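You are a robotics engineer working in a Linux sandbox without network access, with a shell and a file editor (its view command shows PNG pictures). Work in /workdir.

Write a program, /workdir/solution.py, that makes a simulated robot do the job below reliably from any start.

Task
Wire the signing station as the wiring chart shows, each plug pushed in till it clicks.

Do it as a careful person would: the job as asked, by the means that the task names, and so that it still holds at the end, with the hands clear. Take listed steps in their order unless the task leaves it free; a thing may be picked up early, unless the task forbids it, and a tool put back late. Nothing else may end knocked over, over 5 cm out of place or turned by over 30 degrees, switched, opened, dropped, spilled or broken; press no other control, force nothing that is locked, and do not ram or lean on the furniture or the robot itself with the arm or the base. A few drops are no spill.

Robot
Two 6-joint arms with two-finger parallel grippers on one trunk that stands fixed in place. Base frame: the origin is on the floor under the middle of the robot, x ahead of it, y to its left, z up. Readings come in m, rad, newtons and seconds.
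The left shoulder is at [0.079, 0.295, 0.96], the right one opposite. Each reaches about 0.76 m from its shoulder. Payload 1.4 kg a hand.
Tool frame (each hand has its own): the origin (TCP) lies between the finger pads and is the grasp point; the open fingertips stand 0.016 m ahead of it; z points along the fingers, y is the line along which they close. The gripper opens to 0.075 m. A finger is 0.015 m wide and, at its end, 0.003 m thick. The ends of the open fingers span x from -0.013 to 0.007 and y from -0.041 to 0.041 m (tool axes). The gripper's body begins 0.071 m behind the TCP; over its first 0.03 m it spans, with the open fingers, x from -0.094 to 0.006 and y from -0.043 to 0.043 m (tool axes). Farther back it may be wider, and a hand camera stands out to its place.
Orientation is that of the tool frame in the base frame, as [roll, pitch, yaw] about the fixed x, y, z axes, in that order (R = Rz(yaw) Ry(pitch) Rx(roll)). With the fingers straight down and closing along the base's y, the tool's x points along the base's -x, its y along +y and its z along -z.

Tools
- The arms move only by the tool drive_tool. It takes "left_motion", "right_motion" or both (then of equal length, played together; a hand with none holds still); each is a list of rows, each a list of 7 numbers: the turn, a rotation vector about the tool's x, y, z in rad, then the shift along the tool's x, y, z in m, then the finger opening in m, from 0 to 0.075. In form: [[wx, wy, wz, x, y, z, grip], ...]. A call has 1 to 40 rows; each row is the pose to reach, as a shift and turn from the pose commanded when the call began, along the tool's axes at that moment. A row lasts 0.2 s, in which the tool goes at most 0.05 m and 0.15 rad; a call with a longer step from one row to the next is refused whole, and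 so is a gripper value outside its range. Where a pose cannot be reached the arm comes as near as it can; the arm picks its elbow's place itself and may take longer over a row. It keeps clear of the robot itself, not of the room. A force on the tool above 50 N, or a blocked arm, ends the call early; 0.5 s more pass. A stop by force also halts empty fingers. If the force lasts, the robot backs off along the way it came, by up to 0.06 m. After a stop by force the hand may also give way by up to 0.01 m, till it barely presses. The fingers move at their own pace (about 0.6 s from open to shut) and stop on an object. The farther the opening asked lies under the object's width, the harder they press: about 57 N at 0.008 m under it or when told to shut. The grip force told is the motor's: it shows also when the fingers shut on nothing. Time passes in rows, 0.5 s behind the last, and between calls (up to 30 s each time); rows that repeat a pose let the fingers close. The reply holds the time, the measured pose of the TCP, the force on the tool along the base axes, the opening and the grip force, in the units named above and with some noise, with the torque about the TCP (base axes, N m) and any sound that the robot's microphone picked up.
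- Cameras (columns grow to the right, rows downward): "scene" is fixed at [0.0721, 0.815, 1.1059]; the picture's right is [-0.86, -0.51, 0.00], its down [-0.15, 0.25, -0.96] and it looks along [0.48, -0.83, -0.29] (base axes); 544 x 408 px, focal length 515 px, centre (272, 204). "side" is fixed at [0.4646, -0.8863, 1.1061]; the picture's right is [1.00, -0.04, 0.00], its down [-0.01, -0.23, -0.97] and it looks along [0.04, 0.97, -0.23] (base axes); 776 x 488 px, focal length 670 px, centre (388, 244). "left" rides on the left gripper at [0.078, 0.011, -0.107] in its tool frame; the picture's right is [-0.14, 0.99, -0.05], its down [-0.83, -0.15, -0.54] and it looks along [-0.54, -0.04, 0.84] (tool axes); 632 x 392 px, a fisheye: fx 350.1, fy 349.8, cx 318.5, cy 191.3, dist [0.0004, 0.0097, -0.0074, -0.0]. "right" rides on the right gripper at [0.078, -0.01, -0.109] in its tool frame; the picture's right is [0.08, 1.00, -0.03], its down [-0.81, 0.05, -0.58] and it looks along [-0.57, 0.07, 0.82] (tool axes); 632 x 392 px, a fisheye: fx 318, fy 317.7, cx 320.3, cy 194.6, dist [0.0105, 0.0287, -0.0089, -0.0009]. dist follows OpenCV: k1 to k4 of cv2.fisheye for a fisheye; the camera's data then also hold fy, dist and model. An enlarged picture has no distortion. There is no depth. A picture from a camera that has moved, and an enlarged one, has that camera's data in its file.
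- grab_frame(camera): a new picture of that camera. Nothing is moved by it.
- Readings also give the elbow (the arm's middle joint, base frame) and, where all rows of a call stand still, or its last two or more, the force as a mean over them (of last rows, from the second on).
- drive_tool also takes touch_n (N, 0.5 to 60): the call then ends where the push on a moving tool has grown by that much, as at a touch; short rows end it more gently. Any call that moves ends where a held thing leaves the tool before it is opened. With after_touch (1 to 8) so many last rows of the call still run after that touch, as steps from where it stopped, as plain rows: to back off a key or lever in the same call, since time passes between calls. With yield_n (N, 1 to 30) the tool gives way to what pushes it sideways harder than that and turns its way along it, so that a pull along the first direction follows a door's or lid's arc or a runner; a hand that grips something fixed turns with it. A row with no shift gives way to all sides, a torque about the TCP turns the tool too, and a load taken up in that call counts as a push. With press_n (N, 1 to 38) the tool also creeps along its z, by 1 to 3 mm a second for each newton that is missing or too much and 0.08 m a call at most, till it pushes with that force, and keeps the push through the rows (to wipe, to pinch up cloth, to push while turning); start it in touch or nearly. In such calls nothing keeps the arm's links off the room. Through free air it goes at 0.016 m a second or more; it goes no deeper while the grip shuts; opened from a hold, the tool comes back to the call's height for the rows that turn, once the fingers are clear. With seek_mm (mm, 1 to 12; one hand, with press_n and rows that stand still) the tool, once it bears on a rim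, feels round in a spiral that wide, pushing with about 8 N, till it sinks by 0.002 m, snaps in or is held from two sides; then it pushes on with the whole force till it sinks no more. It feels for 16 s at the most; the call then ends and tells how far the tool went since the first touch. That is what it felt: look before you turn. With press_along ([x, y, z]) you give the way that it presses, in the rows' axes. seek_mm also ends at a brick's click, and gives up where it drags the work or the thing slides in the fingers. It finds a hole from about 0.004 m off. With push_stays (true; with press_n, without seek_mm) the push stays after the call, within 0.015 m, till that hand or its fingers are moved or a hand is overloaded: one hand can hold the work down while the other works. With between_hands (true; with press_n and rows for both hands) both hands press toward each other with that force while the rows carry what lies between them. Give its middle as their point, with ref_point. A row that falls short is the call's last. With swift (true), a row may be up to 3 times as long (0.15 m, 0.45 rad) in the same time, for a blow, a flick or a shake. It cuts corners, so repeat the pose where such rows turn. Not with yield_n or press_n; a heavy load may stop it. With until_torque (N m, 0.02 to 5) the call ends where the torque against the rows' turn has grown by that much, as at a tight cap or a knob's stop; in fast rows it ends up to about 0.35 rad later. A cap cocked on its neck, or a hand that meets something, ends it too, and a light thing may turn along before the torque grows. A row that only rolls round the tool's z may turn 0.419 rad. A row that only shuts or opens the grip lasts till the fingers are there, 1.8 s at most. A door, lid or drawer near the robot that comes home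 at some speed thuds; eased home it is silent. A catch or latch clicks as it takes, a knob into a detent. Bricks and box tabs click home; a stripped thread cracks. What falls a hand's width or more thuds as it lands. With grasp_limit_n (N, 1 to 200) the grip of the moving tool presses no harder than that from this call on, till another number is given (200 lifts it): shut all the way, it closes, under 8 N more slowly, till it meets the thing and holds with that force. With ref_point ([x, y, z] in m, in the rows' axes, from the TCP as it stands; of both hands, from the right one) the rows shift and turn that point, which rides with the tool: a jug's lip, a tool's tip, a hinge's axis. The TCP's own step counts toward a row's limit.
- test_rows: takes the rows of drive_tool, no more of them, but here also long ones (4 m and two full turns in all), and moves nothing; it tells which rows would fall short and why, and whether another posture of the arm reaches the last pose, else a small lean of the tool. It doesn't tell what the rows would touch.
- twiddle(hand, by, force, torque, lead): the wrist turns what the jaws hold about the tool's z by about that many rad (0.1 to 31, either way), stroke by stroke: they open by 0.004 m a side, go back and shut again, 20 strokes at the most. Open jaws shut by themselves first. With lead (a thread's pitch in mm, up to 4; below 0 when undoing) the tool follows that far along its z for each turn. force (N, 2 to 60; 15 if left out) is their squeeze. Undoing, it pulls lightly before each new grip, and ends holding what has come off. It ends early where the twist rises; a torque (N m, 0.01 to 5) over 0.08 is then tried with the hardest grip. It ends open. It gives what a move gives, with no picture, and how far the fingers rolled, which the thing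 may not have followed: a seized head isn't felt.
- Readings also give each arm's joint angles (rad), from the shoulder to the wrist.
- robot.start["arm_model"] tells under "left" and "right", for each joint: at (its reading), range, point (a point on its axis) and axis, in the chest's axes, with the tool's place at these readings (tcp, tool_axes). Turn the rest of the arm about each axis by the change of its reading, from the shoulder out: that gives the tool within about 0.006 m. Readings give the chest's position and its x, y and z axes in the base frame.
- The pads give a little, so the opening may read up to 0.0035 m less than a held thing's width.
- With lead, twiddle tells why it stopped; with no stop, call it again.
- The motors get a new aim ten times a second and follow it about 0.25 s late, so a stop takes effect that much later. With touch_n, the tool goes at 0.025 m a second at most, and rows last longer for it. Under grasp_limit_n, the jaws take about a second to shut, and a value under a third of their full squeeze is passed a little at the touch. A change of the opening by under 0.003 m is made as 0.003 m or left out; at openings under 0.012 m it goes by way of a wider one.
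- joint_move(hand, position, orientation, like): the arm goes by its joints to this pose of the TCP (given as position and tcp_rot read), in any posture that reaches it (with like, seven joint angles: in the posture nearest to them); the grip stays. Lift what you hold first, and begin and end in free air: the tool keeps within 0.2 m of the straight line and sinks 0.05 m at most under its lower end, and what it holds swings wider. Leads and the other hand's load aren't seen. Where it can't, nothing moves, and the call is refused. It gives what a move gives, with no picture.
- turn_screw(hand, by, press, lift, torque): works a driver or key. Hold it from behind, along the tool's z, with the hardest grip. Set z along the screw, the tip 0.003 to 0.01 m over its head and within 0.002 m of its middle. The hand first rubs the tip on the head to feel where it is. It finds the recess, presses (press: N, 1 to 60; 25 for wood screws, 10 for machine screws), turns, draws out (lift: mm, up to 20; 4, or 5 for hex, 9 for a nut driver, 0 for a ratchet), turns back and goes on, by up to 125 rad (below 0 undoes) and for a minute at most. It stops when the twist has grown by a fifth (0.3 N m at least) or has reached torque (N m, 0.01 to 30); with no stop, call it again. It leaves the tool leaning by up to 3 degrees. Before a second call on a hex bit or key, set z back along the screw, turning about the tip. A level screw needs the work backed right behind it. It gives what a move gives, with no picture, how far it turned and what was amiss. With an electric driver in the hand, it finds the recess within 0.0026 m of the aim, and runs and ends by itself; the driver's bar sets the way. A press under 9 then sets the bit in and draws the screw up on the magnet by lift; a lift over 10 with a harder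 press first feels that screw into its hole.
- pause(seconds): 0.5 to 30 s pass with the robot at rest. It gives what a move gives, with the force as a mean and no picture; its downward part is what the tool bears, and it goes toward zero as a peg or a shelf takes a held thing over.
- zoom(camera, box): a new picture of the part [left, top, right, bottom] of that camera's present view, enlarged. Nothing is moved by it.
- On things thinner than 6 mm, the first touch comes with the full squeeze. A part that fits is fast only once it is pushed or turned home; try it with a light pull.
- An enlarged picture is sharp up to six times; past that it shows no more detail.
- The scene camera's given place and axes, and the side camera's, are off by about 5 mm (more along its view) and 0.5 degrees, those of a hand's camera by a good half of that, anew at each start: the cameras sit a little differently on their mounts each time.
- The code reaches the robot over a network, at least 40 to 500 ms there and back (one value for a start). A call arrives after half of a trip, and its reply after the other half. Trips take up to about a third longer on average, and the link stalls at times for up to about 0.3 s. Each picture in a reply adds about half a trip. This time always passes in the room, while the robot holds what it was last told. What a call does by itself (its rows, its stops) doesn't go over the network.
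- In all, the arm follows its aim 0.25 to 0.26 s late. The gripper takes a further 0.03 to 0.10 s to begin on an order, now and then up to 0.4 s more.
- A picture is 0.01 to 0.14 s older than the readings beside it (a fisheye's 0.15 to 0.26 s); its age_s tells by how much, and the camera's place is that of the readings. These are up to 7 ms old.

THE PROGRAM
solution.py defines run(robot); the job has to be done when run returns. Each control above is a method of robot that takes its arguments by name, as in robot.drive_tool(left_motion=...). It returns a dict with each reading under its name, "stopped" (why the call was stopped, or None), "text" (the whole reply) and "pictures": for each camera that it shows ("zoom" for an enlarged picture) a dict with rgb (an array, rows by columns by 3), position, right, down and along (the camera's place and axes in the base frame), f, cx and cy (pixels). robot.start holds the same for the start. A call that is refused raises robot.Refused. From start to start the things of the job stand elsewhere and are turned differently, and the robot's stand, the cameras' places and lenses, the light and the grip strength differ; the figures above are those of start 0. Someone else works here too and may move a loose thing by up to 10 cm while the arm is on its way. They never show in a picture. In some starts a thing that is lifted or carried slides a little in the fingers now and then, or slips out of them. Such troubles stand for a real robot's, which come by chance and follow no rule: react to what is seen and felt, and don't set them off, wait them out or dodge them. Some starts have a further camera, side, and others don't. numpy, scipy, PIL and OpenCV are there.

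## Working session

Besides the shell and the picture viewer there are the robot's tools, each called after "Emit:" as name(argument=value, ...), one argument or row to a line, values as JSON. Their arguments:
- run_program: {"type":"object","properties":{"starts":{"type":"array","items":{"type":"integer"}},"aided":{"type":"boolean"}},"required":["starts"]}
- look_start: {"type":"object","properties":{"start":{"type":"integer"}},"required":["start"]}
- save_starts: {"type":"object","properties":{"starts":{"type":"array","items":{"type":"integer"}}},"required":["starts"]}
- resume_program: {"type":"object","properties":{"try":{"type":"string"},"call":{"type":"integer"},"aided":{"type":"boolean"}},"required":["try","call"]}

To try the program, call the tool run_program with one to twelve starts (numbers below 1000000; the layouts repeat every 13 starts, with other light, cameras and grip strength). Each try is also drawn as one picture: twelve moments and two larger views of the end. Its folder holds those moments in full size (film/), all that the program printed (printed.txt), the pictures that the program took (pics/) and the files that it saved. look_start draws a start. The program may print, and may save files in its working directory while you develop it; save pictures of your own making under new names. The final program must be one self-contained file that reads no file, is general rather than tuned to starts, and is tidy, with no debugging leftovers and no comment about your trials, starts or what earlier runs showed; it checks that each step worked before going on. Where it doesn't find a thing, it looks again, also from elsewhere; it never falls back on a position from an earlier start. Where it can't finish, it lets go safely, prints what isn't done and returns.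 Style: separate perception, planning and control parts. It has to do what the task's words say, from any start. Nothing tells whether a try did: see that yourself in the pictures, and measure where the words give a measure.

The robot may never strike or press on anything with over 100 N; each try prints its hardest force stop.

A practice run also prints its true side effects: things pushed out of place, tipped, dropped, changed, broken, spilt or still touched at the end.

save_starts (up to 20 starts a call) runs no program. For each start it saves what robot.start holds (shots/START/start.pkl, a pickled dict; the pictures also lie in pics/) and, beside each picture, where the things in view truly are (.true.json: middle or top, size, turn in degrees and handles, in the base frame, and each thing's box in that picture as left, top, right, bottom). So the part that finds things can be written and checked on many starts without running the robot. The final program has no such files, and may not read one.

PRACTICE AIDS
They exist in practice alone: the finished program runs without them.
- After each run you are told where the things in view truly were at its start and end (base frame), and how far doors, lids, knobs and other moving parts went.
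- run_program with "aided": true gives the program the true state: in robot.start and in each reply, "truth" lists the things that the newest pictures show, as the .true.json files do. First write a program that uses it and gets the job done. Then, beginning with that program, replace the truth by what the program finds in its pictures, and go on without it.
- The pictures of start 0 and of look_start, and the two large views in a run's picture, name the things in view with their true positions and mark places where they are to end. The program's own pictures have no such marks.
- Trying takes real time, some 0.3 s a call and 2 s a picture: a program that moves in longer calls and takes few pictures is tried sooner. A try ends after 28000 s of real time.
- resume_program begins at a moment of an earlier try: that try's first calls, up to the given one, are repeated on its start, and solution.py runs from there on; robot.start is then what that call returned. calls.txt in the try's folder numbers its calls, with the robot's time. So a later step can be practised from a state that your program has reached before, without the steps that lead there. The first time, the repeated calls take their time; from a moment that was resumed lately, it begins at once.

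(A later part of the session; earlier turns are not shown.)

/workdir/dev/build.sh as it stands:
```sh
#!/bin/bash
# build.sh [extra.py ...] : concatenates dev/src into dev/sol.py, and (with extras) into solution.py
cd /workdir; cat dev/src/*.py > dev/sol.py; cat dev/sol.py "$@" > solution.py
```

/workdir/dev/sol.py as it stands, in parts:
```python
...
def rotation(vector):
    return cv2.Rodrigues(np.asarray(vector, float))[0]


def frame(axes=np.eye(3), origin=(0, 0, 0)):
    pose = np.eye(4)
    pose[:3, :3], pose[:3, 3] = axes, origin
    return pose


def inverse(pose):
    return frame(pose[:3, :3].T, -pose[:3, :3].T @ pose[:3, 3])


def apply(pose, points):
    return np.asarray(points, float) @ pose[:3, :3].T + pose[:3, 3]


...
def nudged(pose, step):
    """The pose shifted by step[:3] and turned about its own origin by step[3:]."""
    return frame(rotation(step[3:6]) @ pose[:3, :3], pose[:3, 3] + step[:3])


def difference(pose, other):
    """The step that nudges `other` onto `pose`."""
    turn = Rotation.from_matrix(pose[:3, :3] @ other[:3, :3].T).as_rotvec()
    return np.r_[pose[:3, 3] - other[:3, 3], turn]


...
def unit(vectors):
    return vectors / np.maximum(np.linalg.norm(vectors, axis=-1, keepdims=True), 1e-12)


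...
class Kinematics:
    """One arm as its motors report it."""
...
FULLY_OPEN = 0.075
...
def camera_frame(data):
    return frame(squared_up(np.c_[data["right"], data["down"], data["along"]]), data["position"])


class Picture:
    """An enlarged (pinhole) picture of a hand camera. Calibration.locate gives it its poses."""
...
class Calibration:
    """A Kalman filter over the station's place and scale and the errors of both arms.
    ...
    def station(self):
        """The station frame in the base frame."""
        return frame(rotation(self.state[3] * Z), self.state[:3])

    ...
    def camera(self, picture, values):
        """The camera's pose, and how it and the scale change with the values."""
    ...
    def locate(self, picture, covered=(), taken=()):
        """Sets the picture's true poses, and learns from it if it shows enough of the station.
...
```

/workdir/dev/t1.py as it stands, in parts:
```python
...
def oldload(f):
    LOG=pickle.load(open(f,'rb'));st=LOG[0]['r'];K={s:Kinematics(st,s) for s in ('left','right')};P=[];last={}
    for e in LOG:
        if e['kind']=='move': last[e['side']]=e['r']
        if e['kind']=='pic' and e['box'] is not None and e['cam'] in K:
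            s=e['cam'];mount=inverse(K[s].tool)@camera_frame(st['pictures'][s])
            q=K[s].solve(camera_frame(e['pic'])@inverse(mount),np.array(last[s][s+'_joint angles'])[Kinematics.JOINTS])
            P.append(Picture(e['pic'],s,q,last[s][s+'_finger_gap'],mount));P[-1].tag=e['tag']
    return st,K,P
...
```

View /workdir/v/a.png

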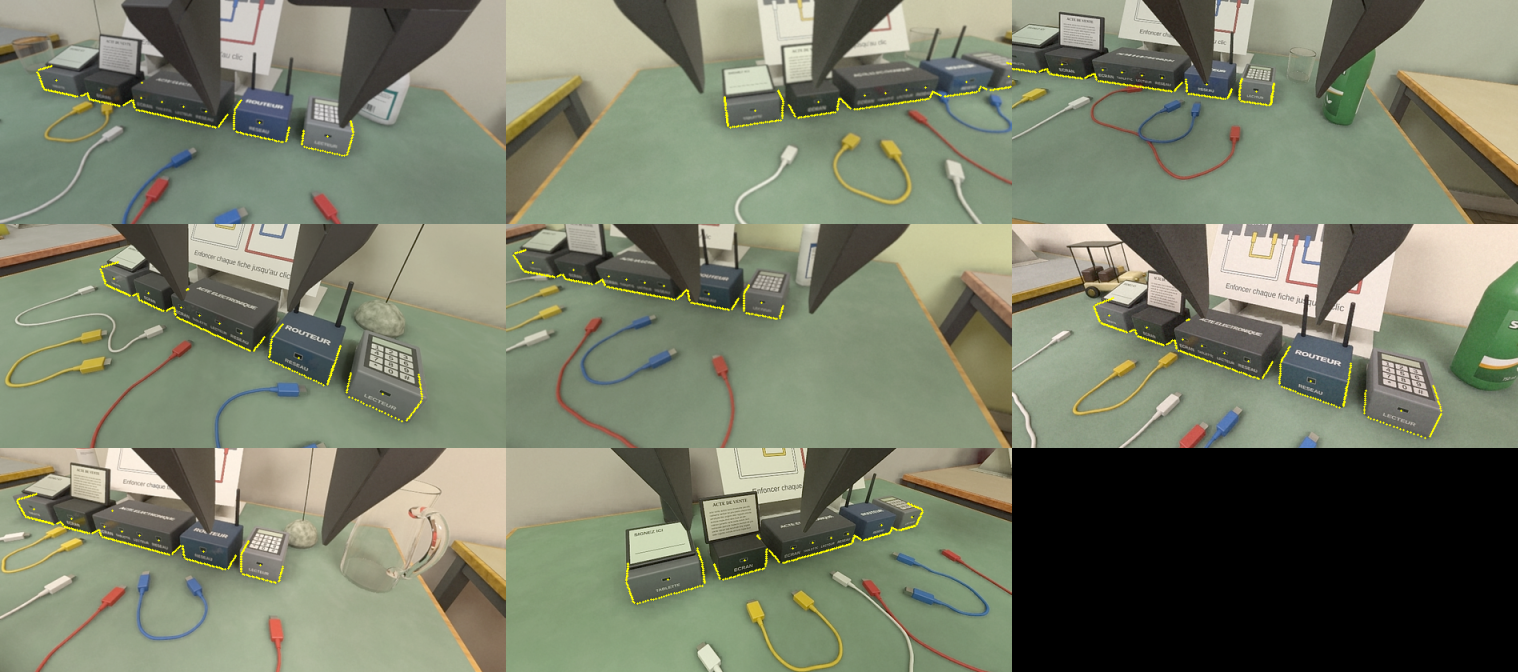

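```bash
cd /workdir; cat > dev/src/f_control.py <<'E'
# ======================================================================================
# Control
# ======================================================================================


class Setback(Exception):
    """A step did not work out."""


class Hand:
    """One arm with its gripper and camera. Poses are true ones, in the station frame."""

    SETTLING_ROWS = 3

    def __init__(self, robot, side, calibration):
        self.robot, self.side, self.calibration = robot, side, calibration
        self.arm = calibration.arms[side]
        self.lens = robot.start["pictures"][side]
        self.told_mount = inverse(self.arm.tool) @ camera_frame(self.lens)
        self.mount = self.told_mount
        self.command, self.aim = self.arm.tool, self.arm.rest
        self.grip = FULLY_OPEN
        # How far each joint stays behind its aim after turning backward (row 0) or forward (row 1).
        self.lags = np.outer([-1, 1], [0.004, 0.016, 0.012, 0.011, 0.011, 0.01])
        self.read(robot.start)

    def read(self, reply):
        told = frame(Rotation.from_euler("xyz", reply[f"{self.side}_tcp_rot"]).as_matrix(),
                     reply[f"{self.side}_position"])
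        joints = np.array(reply[f"{self.side}_joint angles"])[Kinematics.JOINTS]
        reached, jacobian = self.arm.forward(joints)
        weights = np.repeat([10, 1], 3)
        self.joints = joints + np.linalg.lstsq(np.r_[weights[:, None] * jacobian, np.eye(6)],
                                               np.r_[weights * difference(told, reached), np.zeros(6)])[0]
        self.gap = reply[f"{self.side}_finger_gap"]
        self.force = np.array(reply[f"{self.side}_wrist_force"]) @ self.calibration.station[:3, :3]

    def forward(self, joints):
        return self.calibration.forward(self.side, joints)

    @property
    def pose(self):
        return self.forward(self.joints)[0]

    def solve(self, pose, seed=None):
        return self.arm.solve(pose, self.joints if seed is None else seed, self.forward)

    def row(self, pose):
        local = difference(inverse(self.command) @ pose, np.eye(4))
        return [*local[3:].tolist(), *local[:3].tolist(), float(self.grip)]

    def play(self, aims, **options):
        """Sends joint aims as rows, one for each unless the step is too long for that."""
        path, last = [], self.aim
        for aim in aims:
            step = difference(self.arm.forward(aim)[0], self.arm.forward(last)[0])
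            count = 1 + int(max(np.linalg.norm(step[:3]) / 0.045, np.linalg.norm(step[3:]) / 0.135))
            path += list(np.linspace(last, aim, count + 1)[1:])
            last = aim
        for first in range(0, len(path), 40):
            part = path[first:first + 40]
            poses = [self.arm.forward(aim)[0] for aim in part]
            reply = self.robot.drive_tool(**{f"{self.side}_motion": list(map(self.row, poses))}, **options)
            self.command, self.aim = poses[-1], part[-1]
            self.read(reply)
            if reply["stopped"] or "out of reach" in reply["text"]:
                self.command, self.aim = self.arm.forward(self.joints)[0], self.joints
                raise Setback(reply["stopped"] or "the arm does not reach")
        return reply

    def follow(self, path, **options):
        """Runs through joint angles, leading each joint by its lag, and learns the lags."""
        aims, last, lead = [], self.joints, self.aim - self.joints
        travel = np.zeros(6)
        for joints in path:
            step = joints - last
            travel = np.where(step * travel < 0, 0, travel) + step
            lead = np.where(np.abs(travel) > 0.001, self.lags[(travel > 0) * 1, range(6)], lead)
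            aims.append(joints + lead)
            last = joints
        reply = self.play(aims + aims[-1:] * self.SETTLING_ROWS, **options)
        return reply, travel

    def line(self, goal, speed):
        start, path = self.pose, [self.joints]
        step = difference(goal, start)
        count = 1 + int(max(np.linalg.norm(step[:3]), np.linalg.norm(step[3:]) / 3) / (0.2 * speed))
        for share in np.linspace(0, 1, count + 1)[1:]:
            path.append(self.solve(nudged(start, share * step), path[-1]))
        return path[1:]

    def move(self, goal, speed=0.15):
        reply, travel = self.follow(self.line(goal, speed))
        for joint in np.flatnonzero(np.abs(travel) > 0.02):
            self.lags[int(travel[joint] > 0), joint] = self.aim[joint] - self.joints[joint]

    def picture(self, width, toward=(0, 0, 0.016)):
        """An enlarged picture, `width` wide at unit distance, around a point in the tool frame."""
        lens, (height, across) = self.lens, self.lens["rgb"].shape[:2]
        local = apply(inverse(self.mount), toward)
        corners = local[:2] / max(local[2], 1e-3) + np.outer([-1, 1], [width / 2, 0.05])
        if lens.get("model") == "fisheye":
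            corners = unit(corners) * np.arctan(np.linalg.norm(corners, axis=1, keepdims=True))
        corners = np.sort(corners * lens["f"] + (lens["cx"], lens["cy"]), axis=0)
        low = np.clip(corners[0], 0, (across - 40, height - 40))
        high = np.clip(corners[1], low + 40, (across, height))
        reply = self.robot.zoom(camera=self.side, box=np.r_[low, high].astype(int).tolist())
        data = reply["pictures"]["zoom"]
        self.joints = self.arm.solve(camera_frame(data) @ inverse(self.told_mount), self.joints)
        return Picture(data, self.side, self.joints, self.gap, self.mount)


E
cat > dev/src/e_plan.py <<'E'
# ======================================================================================
# Planning
# ======================================================================================


def hand_pose(position, yaw, lean):
    """A tool pose whose fingers point down and, by `lean`, toward the heading `yaw`."""
    return frame(rotation(yaw * Z) @ rotation(-lean * Y) @ np.diag([-1.0, 1, -1]), position)


E
cat > dev/dbg.py <<'E'

# ---- development wrapper ----
import pickle as _pk, sys as _sys, time as _time
_OUT=None
def dbg(*a):
    if _OUT is not None:
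        with np.printoptions(linewidth=200,suppress=True,precision=3): print(f'[{_ROBOT.n}]',*a,file=_OUT,flush=True)
class _Logged:
    def __init__(s,robot): s.robot=robot;s.start=robot.start;s.Refused=robot.Refused;s.n=0;s.f=open('log.pkl','wb');_pk.dump(robot.start,s.f)
    def __getattr__(s,name):
        def call(**kw):
            s.n+=1
            try: r=getattr(s.robot,name)(**kw)
            except s.Refused as e: _pk.dump((name,kw,str(e)),s.f);dbg('REFUSED',name,e);raise
            _pk.dump((name,kw,r),s.f);s.f.flush()
            odd={k:v for k,v in r.items() if v and not k.startswith(('left_','right_','chest','time','text','truth','pictures','taken')) and 'joints allow' not in k and 'f, cx' not in k}
            if odd and name!='test_rows': dbg('REPLY',name,odd)
            return r
        return call
def _wrap(job):
    def run(robot):
        global _OUT,_ROBOT
        _OUT=open('dbg.txt','w');_ROBOT=_Logged(robot);return job(_ROBOT)
    return run
E
cat > dev/x_sweep.py <<'E'
@_wrap
def run(robot):
    C=Calibration({s:Kinematics(robot.start,s) for s in ('left','right')})
    H=[Hand(robot,s,C) for s in C.arms];PP=[]
    def look(h,w,tag,tw=(0,0,.03)):
        p=h.picture(w,tw);ok=C.locate(p);dbg(h.side,tag,ok,p.stats,list(p.sockets),C.state[:5])
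        PP.append(dict(data=dict(rgb=p.rgb.astype(np.uint8),f=p.focal,cx=p.centre[0]+.5,cy=p.centre[1]+.5),side=p.side,joints=p.joints,gap=p.gap,mount=p.mount,cam=C.station@p.camera,tag=tag,aim=h.aim))
    def base(p,y,t): return inverse(C.station)@hand_pose(p,y,t)
    for h,s in zip(H,(1,-1)): h.move(base([.33,s*.24,.97],-s*.3,.44));look(h,2.2,'s')
    for h,s in zip(H,(1,-1)): h.move(base([.37,s*.22,.9],-s*.2,.6));look(h,2.2,'s')
    for h,s in zip(H,(1,-1)): h.move(base([.27,s*.40,.95],0,.1));look(h,.7,'f',(0,0,0))
    rng=np.random.default_rng(1)
    for h,s in zip(H,(1,-1)):
        for k,y in enumerate(np.arange(.3,-.06,-.05)):
            try: h.move(hand_pose([-.1-.03*(k%2),s*y,.13+.04*(k%3==0)],rng.normal()*.2,.45+rng.normal()*.12));look(h,2,'far')
            except Setback as e: dbg(e)
        for k,y in enumerate(np.arange(-.05,.34,.03)):
            try: h.move(hand_pose([-.04-.03*(k%2),s*y,.06+.03*(k%3==0)],rng.normal()*.12,.45+rng.normal()*.05));look(h,1.8,'near');look(h,.9,'zoom')
            except Setback as e: dbg(e)
        h.move(base([.27,s*.40,.97],0,.1))
    _pk.dump((robot.start,PP,C.state),open('sweep.pkl','wb'))
E
dev/build.sh dev/dbg.py dev/x_sweep.py
```

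```text
(no output)
```

Emit:
run_program(
  starts=[0,2,11],
  aided=true,
)

```text
start 0: the program ran to its end; ended at 204 s after 130 calls; force stops 0; side effects: none; picture: runs/008_start0/film.png
truly, at the start (base frame, m): white lead middle [0.279, 0.134, 0.741]; white plug middle [0.427, 0.011, 0.743], turned -75.0 degrees; white plug middle [0.339, 0.348, 0.743], turned -45.0 degrees; yellow lead middle [0.377, 0.261, 0.741]; yellow plug middle [0.428, 0.187, 0.744], turned -108.0 degrees; yellow plug middle [0.463, 0.299, 0.744], turned -100.0 degrees; red lead middle [0.358, -0.11, 0.74]; red plug middle [0.407, 0.068, 0.743], turned -65.0 degrees; red plug middle [0.525, -0.189, 0.743], turned -65.0 degrees; blue lead middle [0.414, -0.107, 0.741]; blue plug middle [0.449, -0.013, 0.745], turned -51.0 degrees; blue plug middle [0.499, -0.117, 0.745], turned -50.0 degrees
truly, at the end (base frame, m): white lead middle [0.279, 0.134, 0.741]; white plug middle [0.427, 0.011, 0.743], turned -75.0 degrees; white plug middle [0.339, 0.348, 0.743], turned -45.0 degrees; yellow lead middle [0.377, 0.261, 0.741]; yellow plug middle [0.428, 0.187, 0.744], turned -108.0 degrees; yellow plug middle [0.463, 0.299, 0.744], turned -100.0 degrees; red lead middle [0.358, -0.11, 0.74]; red plug middle [0.407, 0.068, 0.743], turned -65.0 degrees; red plug middle [0.525, -0.189, 0.743], turned -65.0 degrees; blue lead middle [0.414, -0.107, 0.741]; blue plug middle [0.449, -0.013, 0.745], turned -51.0 degrees; blue plug middle [0.499, -0.117, 0.745], turned -50.0 degrees; driftwood bird sculpture middle [0.595, 0.596, 0.893], turned -53.0 degrees

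start 2: the program ran to its end; ended at 146 s after 130 calls; force stops 0; side effects: none; picture: runs/008_start2/film.png
truly, at the start (base frame, m): white lead middle [0.316, 0.133, 0.752]; white plug middle [0.322, -0.052, 0.755], turned -142.0 degrees; white plug middle [0.446, 0.152, 0.755], turned -143.0 degrees; yellow lead middle [0.361, 0.065, 0.752]; yellow plug middle [0.388, -0.006, 0.755], turned -113.0 degrees; yellow plug middle [0.429, 0.04, 0.755], turned -159.0 degrees; red lead middle [0.262, -0.211, 0.752]; red plug middle [0.43, -0.128, 0.755], turned -105.0 degrees; red plug middle [0.318, -0.387, 0.755], turned -129.0 degrees; blue lead middle [0.377, -0.231, 0.753]; blue plug middle [0.456, -0.243, 0.756], turned -136.0 degrees; blue plug middle [0.402, -0.323, 0.756], turned -147.0 degrees; tumbler middle [0.645, -0.429, 0.796], turned 89.0 degrees
truly, at the end (base frame, m): white lead middle [0.316, 0.133, 0.752]; white plug middle [0.322, -0.052, 0.755], turned -142.0 degrees; white plug middle [0.446, 0.152, 0.755], turned -143.0 degrees; yellow lead middle [0.361, 0.065, 0.752]; yellow plug middle [0.388, -0.006, 0.755], turned -113.0 degrees; yellow plug middle [0.429, 0.04, 0.755], turned -159.0 degrees; red lead middle [0.262, -0.211, 0.752]; red plug middle [0.43, -0.128, 0.755], turned -105.0 degrees; red plug middle [0.318, -0.387, 0.755], turned -129.0 degrees; blue lead middle [0.377, -0.231, 0.753]; blue plug middle [0.456, -0.243, 0.756], turned -136.0 degrees; blue plug middle [0.402, -0.323, 0.756], turned -147.0 degrees; tumbler middle [0.645, -0.429, 0.796], turned 89.0 degrees

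start 11: the program ran to its end; ended at 122 s after 130 calls; force stops 0; side effects: none; picture: runs/008_start11/film.png
truly, at the start (base frame, m): white lead middle [0.223, 0.285, 0.735]; white plug middle [0.321, 0.134, 0.738], turned -86.0 degrees; white plug middle [0.351, 0.381, 0.738], turned -123.0 degrees; yellow lead middle [0.33, 0.277, 0.735]; yellow plug middle [0.398, 0.245, 0.739], turned -85.0 degrees; yellow plug middle [0.409, 0.329, 0.739], turned -75.0 degrees; red lead middle [0.275, -0.13, 0.735]; red plug middle [0.35, 0.028, 0.738], turned -76.0 degrees; red plug middle [0.428, -0.241, 0.738], turned -62.0 degrees; blue lead middle [0.365, -0.084, 0.736]; blue plug middle [0.398, 0.01, 0.74], turned -48.0 degrees; blue plug middle [0.436, -0.075, 0.74], turned -25.0 degrees; water jug middle [0.637, -0.384, 0.837], turned -152.0 degrees; wiring chart middle [0.715, 0.211, 0.893], turned -74.0 degrees
truly, at the end (base frame, m): white lead middle [0.223, 0.285, 0.735]; white plug middle [0.321, 0.134, 0.738], turned -86.0 degrees; white plug middle [0.351, 0.381, 0.738], turned -123.0 degrees; yellow lead middle [0.33, 0.277, 0.735]; yellow plug middle [0.398, 0.245, 0.739], turned -85.0 degrees; yellow plug middle [0.409, 0.329, 0.739], turned -75.0 degrees; red lead middle [0.275, -0.13, 0.735]; red plug middle [0.35, 0.028, 0.738], turned -76.0 degrees; red plug middle [0.428, -0.241, 0.738], turned -62.0 degrees; blue lead middle [0.365, -0.084, 0.736]; blue plug middle [0.398, 0.01, 0.74], turned -48.0 degrees; blue plug middle [0.436, -0.075, 0.74], turned -25.0 degrees; water jug middle [0.637, -0.384, 0.837], turned -152.0 degrees; oven cleaner can middle [0.64, 0.556, 0.84], turned 103.0 degrees
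```

```bash
cd /workdir && ls -la . dev dev/src runs
```

```text
.:
total 68
drwxr-xr-x  8 agent agent  4096 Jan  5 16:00 .
drwxr-xr-x 22 root  root   4096 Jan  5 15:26 ..
drwxr-xr-x  3 agent agent  4096 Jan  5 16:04 dev
drwxr-xr-x  2 agent agent  4096 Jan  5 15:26 pics
drwxr-xr-x 18 agent agent  4096 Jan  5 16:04 runs
drwxr-xr-x 22 agent agent  4096 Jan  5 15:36 shots
-rw-r--r--  1 agent agent 32651 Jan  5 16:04 solution.py
drwxr-xr-x  3 agent agent  4096 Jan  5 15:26 start0
drwxr-xr-x  2 agent agent  4096 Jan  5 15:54 v

dev:
total 124
drwxr-xr-x 3 agent agent  4096 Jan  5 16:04 .
drwxr-xr-x 8 agent agent  4096 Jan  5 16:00 ..
-rw-r--r-- 1 agent agent  1372 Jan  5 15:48 an1.py
-rw-r--r-- 1 agent agent   640 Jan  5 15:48 an2.py
-rw-r--r-- 1 agent agent   311 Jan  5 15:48 an3.py
-rw-r--r-- 1 agent agent  1320 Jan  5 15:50 an4.py
-rw-r--r-- 1 agent agent   998 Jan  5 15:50 an5.py
-rw-r--r-- 1 agent agent  2095 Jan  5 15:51 an6.py
-rw-r--r-- 1 agent agent   777 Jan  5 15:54 an7.py
-rw-r--r-- 1 agent agent   363 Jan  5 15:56 an8.py
-rw-r--r-- 1 agent agent  1530 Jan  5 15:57 base.py
-rwxr-xr-x 1 agent agent   191 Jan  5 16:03 build.sh
-rw-r--r-- 1 agent agent  1112 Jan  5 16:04 dbg.py
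-rw-r--r-- 1 agent agent  7613 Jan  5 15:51 edge.py
-rw-r--r-- 1 agent agent   412 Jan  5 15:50 geo.py
-rw-r--r-- 1 agent agent  1202 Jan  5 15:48 kin.py
-rw-r--r-- 1 agent agent   783 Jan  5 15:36 mont.py
-rw-r--r-- 1 agent agent  4517 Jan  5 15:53 sfm.py
-rw-r--r-- 1 agent agent 30106 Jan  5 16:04 sol.py
drwxr-xr-x 2 agent agent  4096 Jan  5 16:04 src
-rw-r--r-- 1 agent agent  1656 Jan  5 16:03 t1.py
-rw-r--r-- 1 agent agent  1433 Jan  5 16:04 x_sweep.py

dev/src:
total 52
drwxr-xr-x 2 agent agent  4096 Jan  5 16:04 .
drwxr-xr-x 3 agent agent  4096 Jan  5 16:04 ..
-rw-r--r-- 1 agent agent  5029 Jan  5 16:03 a_geom.py
-rw-r--r-- 1 agent agent  1783 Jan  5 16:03 b_shapes.py
-rw-r--r-- 1 agent agent 17374 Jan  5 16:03 c_percept.py
-rw-r--r-- 1 agent agent   411 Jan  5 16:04 e_plan.py
-rw-r--r-- 1 agent agent  5509 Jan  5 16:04 f_control.py

runs:
total 72
drwxr-xr-x 18 agent agent 4096 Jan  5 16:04 .
drwxr-xr-x  8 agent agent 4096 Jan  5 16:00 ..
drwxr-xr-x  3 agent agent 4096 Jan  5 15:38 002_start6
drwxr-xr-x  4 agent agent 4096 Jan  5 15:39 003_start0
drwxr-xr-x  4 agent agent 4096 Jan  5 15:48 004_start0
drwxr-xr-x  4 agent agent 4096 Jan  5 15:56 005_start0
drwxr-xr-x  4 agent agent 4096 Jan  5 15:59 006_start0
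drwxr-xr-x  4 agent agent 4096 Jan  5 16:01 007_start1
drwxr-xr-x  4 agent agent 4096 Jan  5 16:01 007_start11
drwxr-xr-x  4 agent agent 4096 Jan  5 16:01 007_start12
drwxr-xr-x  4 agent agent 4096 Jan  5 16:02 007_start2
drwxr-xr-x  4 agent agent 4096 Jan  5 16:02 007_start3
drwxr-xr-x  4 agent agent 4096 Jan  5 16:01 007_start5
drwxr-xr-x  4 agent agent 4096 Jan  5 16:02 007_start7
drwxr-xr-x  4 agent agent 4096 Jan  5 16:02 007_start9
drwxr-xr-x  4 agent agent 4096 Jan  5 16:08 008_start0
drwxr-xr-x  4 agent agent 4096 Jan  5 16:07 008_start11
drwxr-xr-x  4 agent agent 4096 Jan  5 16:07 008_start2
```

```bash
cd /workdir && cat dev/src/a_geom.py dev/src/b_shapes.py dev/src/e_plan.py dev/src/f_control.py
```

```text
"""Wires the signing station as its chart shows, pushing every plug in till it clicks.

The arms' own readings are degrees off, so the hand cameras calibrate them against the row of
devices, and all planning is done in the station frame: its origin lies on the table under the
middle of the hub's front, x points into the sockets, y to the left and z up.
"""
import itertools
from dataclasses import dataclass

import cv2
import numpy as np
from scipy import ndimage
from scipy.spatial.transform import Rotation

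# ======================================================================================
# Geometry
# ======================================================================================

X, Y, Z = np.eye(3)


def rotation(vector):
    return cv2.Rodrigues(np.asarray(vector, float))[0]


def frame(axes=np.eye(3), origin=(0, 0, 0)):
    pose = np.eye(4)
    pose[:3, :3], pose[:3, 3] = axes, origin
    return pose


def inverse(pose):
    return frame(pose[:3, :3].T, -pose[:3, :3].T @ pose[:3, 3])


def apply(pose, points):
    return np.asarray(points, float) @ pose[:3, :3].T + pose[:3, 3]


def shifted(pose, shift):
    return frame(pose[:3, :3], pose[:3, 3] + shift)


def nudged(pose, step):
    """The pose shifted by step[:3] and turned about its own origin by step[3:]."""
    return frame(rotation(step[3:6]) @ pose[:3, :3], pose[:3, 3] + step[:3])


def difference(pose, other):
    """The step that nudges `other` onto `pose`."""
    turn = Rotation.from_matrix(pose[:3, :3] @ other[:3, :3].T).as_rotvec()
    return np.r_[pose[:3, 3] - other[:3, 3], turn]


def squared_up(axes):
    return Rotation.from_matrix(np.asarray(axes, float)).as_matrix()


def unit(vectors):
    return vectors / np.maximum(np.linalg.norm(vectors, axis=-1, keepdims=True), 1e-12)


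def heading(pose):
    return np.arctan2(pose[1, 0], pose[0, 0])


def grid(*ticks):
    return np.stack(np.meshgrid(*map(np.atleast_1d, ticks), indexing="ij"), -1).astype(float)


def cloud(*ticks):
    return grid(*ticks).reshape(-1, len(ticks))


def behind_box(points, eye, low, high):
    """Tells for each point whether the box lies between it and the eye."""
    ray = eye - points
    ray = np.where(np.abs(ray) < 1e-9, 1e-9, ray)
    a, b = (low - points) / ray, (high - points) / ray
    enter, leave = np.minimum(a, b).max(-1), np.maximum(a, b).min(-1)
    return (leave > np.maximum(enter, 0)) & (enter < 1)


def box_outline(low, high, radius, eye, spacing):
    """Samples of a rounded box's outline as the eye sees it: rows of (point, along, outward)."""
    samples = [np.zeros((0, 3, 3))]
    for axis, side_a, side_b in itertools.product(range(3), (-1, 1), (-1, 1)):
        across, sides = [(axis + 1) % 3, (axis + 2) % 3], np.array([side_a, side_b])
        core = np.where(sides > 0, high[across] - radius, low[across] + radius)
        view = unit((eye[across] - core) * sides)
        if view[0] * view[1] >= 0:
            continue
        first, last = low[axis] + 1.5 * radius, high[axis] - 1.5 * radius
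        edge = np.zeros((max(2, int((last - first) / spacing) + 1), 3, 3))
        edge[:, 0, axis] = np.linspace(first, last, len(edge))
        edge[:, 1, axis] = 1
        edge[:, 2, across] = np.abs(view[::-1]) * sides
        edge[:, 0, across] = core + radius * edge[:, 2, across]
        samples.append(edge)
    return np.concatenate(samples)


class Kinematics:
    """One arm as its motors report it."""

    JOINTS = [0, 1, 3, 4, 5, 6]

    def __init__(self, start, side):
        model = start["arm_model"][side]
        chest = np.array(start["chest position"])
        self.rest = np.array(model["at"])[self.JOINTS]
        self.axes = unit(np.array(model["axis"])[self.JOINTS])
        self.points = np.array(model["point"])[self.JOINTS] + chest
        self.limits = np.array(model["range"])[self.JOINTS].T
        self.tool = frame(squared_up(np.transpose(model["tool_axes"])), model["tcp"] + chest)

    def forward(self, joints):
        """The tool's pose in the base frame, and its Jacobian."""
        pose, axes, points = np.eye(4), [], []
        for axis, point, angle in zip(self.axes, self.points, joints - self.rest):
            axes.append(pose[:3, :3] @ axis)
            points.append(apply(pose, point))
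            turn = rotation(axis * angle)
            pose = pose @ frame(turn, point - turn @ point)
        pose = pose @ self.tool
        return pose, np.c_[np.cross(axes, pose[:3, 3] - points), axes].T

    def solve(self, pose, joints, forward=None):
        """The joint angles near `joints` that bring the tool to the pose, or nearest to it."""
        for _ in range(60):
            reached, jacobian = (forward or self.forward)(joints)
            miss = difference(pose, reached)
            if np.abs(miss).max() < 1e-6:
                break
            step = np.linalg.solve(jacobian.T @ jacobian + 1e-5 * np.eye(6), jacobian.T @ miss)
            joints = np.clip(joints + step / max(1, np.abs(step).max() / 0.3), *self.limits)
        return joints


# ======================================================================================
# Shapes of the equipment (m, before the station's own scale, which is measured)
# ======================================================================================

# Left to right: tablet, screen, hub, router, reader. Middle (y), width, depth, height.
DEVICES = np.array([(0.313, 0.114, 0.09, 0.05), (0.18, 0.094, 0.07, 0.05), (0.0, 0.2, 0.1, 0.05),
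                    (-0.184, 0.102, 0.09, 0.05), (-0.303, 0.078, 0.1, 0.05)])
DEVICE_RADIUS = 0.003
SOCKET_Y = np.array([0.313, 0.18, 0.075, 0.025, -0.025, -0.075, -0.184, -0.303])
SOCKET_Z = 0.033
SOCKET_KINDS = ["usb", "video", "video", "usb", "usb", "network", "network", "usb"]
SOCKET_SIZES = {"usb": (0.013, 0.0055), "video": (0.015, 0.0055), "network": (0.0127, 0.009)}
SOCKET_RIM = 0.0005

# A finger in slices along the tool's z: z, least x, greatest x, thickness.
FINGER = np.array([(0.016, -0.005, 0.004, 0.002), (0.0, -0.018, 0.006, 0.0055),
                   (-0.02, -0.033, 0.007, 0.013), (-0.045, -0.06, 0.009, 0.025),
                   (-0.06, -0.094, 0.012, 0.03)])
PALM = [cloud((-0.094, 0.012), (-0.055, 0.055), (-0.05, -0.09)),
        cloud((-0.08, -0.015), (-0.035, 0.035), (-0.09, -0.16))]
FULLY_OPEN = 0.075


def device_boxes():
    return [(np.array([0, y - width / 2, 0]), np.array([depth, y + width / 2, height]))
            for y, width, depth, height in DEVICES]


def finger_parts(gap):
    """Corner points of convex pieces that make up both fingers, in the tool frame."""
    return [np.array([(x, side * (gap / 2 + y), z) for z, back, front, thick in FINGER[k:k + 2]
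                      for x in (back, front) for y in (0, thick)])
            for side in (1, -1) for k in range(len(FINGER) - 1)]


# ======================================================================================
# Planning
# ======================================================================================


def hand_pose(position, yaw, lean):
    """A tool pose whose fingers point down and, by `lean`, toward the heading `yaw`."""
    return frame(rotation(yaw * Z) @ rotation(-lean * Y) @ np.diag([-1.0, 1, -1]), position)


# ======================================================================================
# Control
# ======================================================================================


class Setback(Exception):
    """A step did not work out."""


class Hand:
    """One arm with its gripper and camera. Poses are true ones, in the station frame."""

    SETTLING_ROWS = 3

    def __init__(self, robot, side, calibration):
        self.robot, self.side, self.calibration = robot, side, calibration
        self.arm = calibration.arms[side]
        self.lens = robot.start["pictures"][side]
        self.told_mount = inverse(self.arm.tool) @ camera_frame(self.lens)
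        self.mount = self.told_mount
        self.command, self.aim = self.arm.tool, self.arm.rest
        self.grip = FULLY_OPEN
        # How far each joint stays behind its aim after turning backward (row 0) or forward (row 1).
        self.lags = np.outer([-1, 1], [0.004, 0.016, 0.012, 0.011, 0.011, 0.01])
        self.read(robot.start)

    def read(self, reply):
        told = frame(Rotation.from_euler("xyz", reply[f"{self.side}_tcp_rot"]).as_matrix(),
                     reply[f"{self.side}_position"])
        joints = np.array(reply[f"{self.side}_joint angles"])[Kinematics.JOINTS]
        reached, jacobian = self.arm.forward(joints)
        weights = np.repeat([10, 1], 3)
        self.joints = joints + np.linalg.lstsq(np.r_[weights[:, None] * jacobian, np.eye(6)],
                                               np.r_[weights * difference(told, reached), np.zeros(6)])[0]
        self.gap = reply[f"{self.side}_finger_gap"]
        self.force = np.array(reply[f"{self.side}_wrist_force"]) @ self.calibration.station[:3, :3]

    def forward(self, joints):
        return self.calibration.forward(self.side, joints)

    @property
    def pose(self):
        return self.forward(self.joints)[0]

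    def solve(self, pose, seed=None):
        return self.arm.solve(pose, self.joints if seed is None else seed, self.forward)

    def row(self, pose):
        local = difference(inverse(self.command) @ pose, np.eye(4))
        return [*local[3:].tolist(), *local[:3].tolist(), float(self.grip)]

    def play(self, aims, **options):
        """Sends joint aims as rows, one for each unless the step is too long for that."""
        path, last = [], self.aim
        for aim in aims:
            step = difference(self.arm.forward(aim)[0], self.arm.forward(last)[0])
            count = 1 + int(max(np.linalg.norm(step[:3]) / 0.045, np.linalg.norm(step[3:]) / 0.135))
            path += list(np.linspace(last, aim, count + 1)[1:])
            last = aim
        for first in range(0, len(path), 40):
            part = path[first:first + 40]
            poses = [self.arm.forward(aim)[0] for aim in part]
            reply = self.robot.drive_tool(**{f"{self.side}_motion": list(map(self.row, poses))}, **options)
            self.command, self.aim = poses[-1], part[-1]
            self.read(reply)
            if reply["stopped"] or "out of reach" in reply["text"]:
                self.command, self.aim = self.arm.forward(self.joints)[0], self.joints
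                raise Setback(reply["stopped"] or "the arm does not reach")
        return reply

    def follow(self, path, **options):
        """Runs through joint angles, leading each joint by its lag, and learns the lags."""
        aims, last, lead = [], self.joints, self.aim - self.joints
        travel = np.zeros(6)
        for joints in path:
            step = joints - last
            travel = np.where(step * travel < 0, 0, travel) + step
            lead = np.where(np.abs(travel) > 0.001, self.lags[(travel > 0) * 1, range(6)], lead)
            aims.append(joints + lead)
            last = joints
        reply = self.play(aims + aims[-1:] * self.SETTLING_ROWS, **options)
        return reply, travel

    def line(self, goal, speed):
        start, path = self.pose, [self.joints]
        step = difference(goal, start)
        count = 1 + int(max(np.linalg.norm(step[:3]), np.linalg.norm(step[3:]) / 3) / (0.2 * speed))
        for share in np.linspace(0, 1, count + 1)[1:]:
            path.append(self.solve(nudged(start, share * step), path[-1]))
        return path[1:]

    def move(self, goal, speed=0.15):
        reply, travel = self.follow(self.line(goal, speed))
        for joint in np.flatnonzero(np.abs(travel) > 0.02):
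            self.lags[int(travel[joint] > 0), joint] = self.aim[joint] - self.joints[joint]

    def picture(self, width, toward=(0, 0, 0.016)):
        """An enlarged picture, `width` wide at unit distance, around a point in the tool frame."""
        lens, (height, across) = self.lens, self.lens["rgb"].shape[:2]
        local = apply(inverse(self.mount), toward)
        corners = local[:2] / max(local[2], 1e-3) + np.outer([-1, 1], [width / 2, 0.05])
        if lens.get("model") == "fisheye":
            corners = unit(corners) * np.arctan(np.linalg.norm(corners, axis=1, keepdims=True))
        corners = np.sort(corners * lens["f"] + (lens["cx"], lens["cy"]), axis=0)
        low = np.clip(corners[0], 0, (across - 40, height - 40))
        high = np.clip(corners[1], low + 40, (across, height))
        reply = self.robot.zoom(camera=self.side, box=np.r_[low, high].astype(int).tolist())
        data = reply["pictures"]["zoom"]
        self.joints = self.arm.solve(camera_frame(data) @ inverse(self.told_mount), self.joints)
        return Picture(data, self.side, self.joints, self.gap, self.mount)
```

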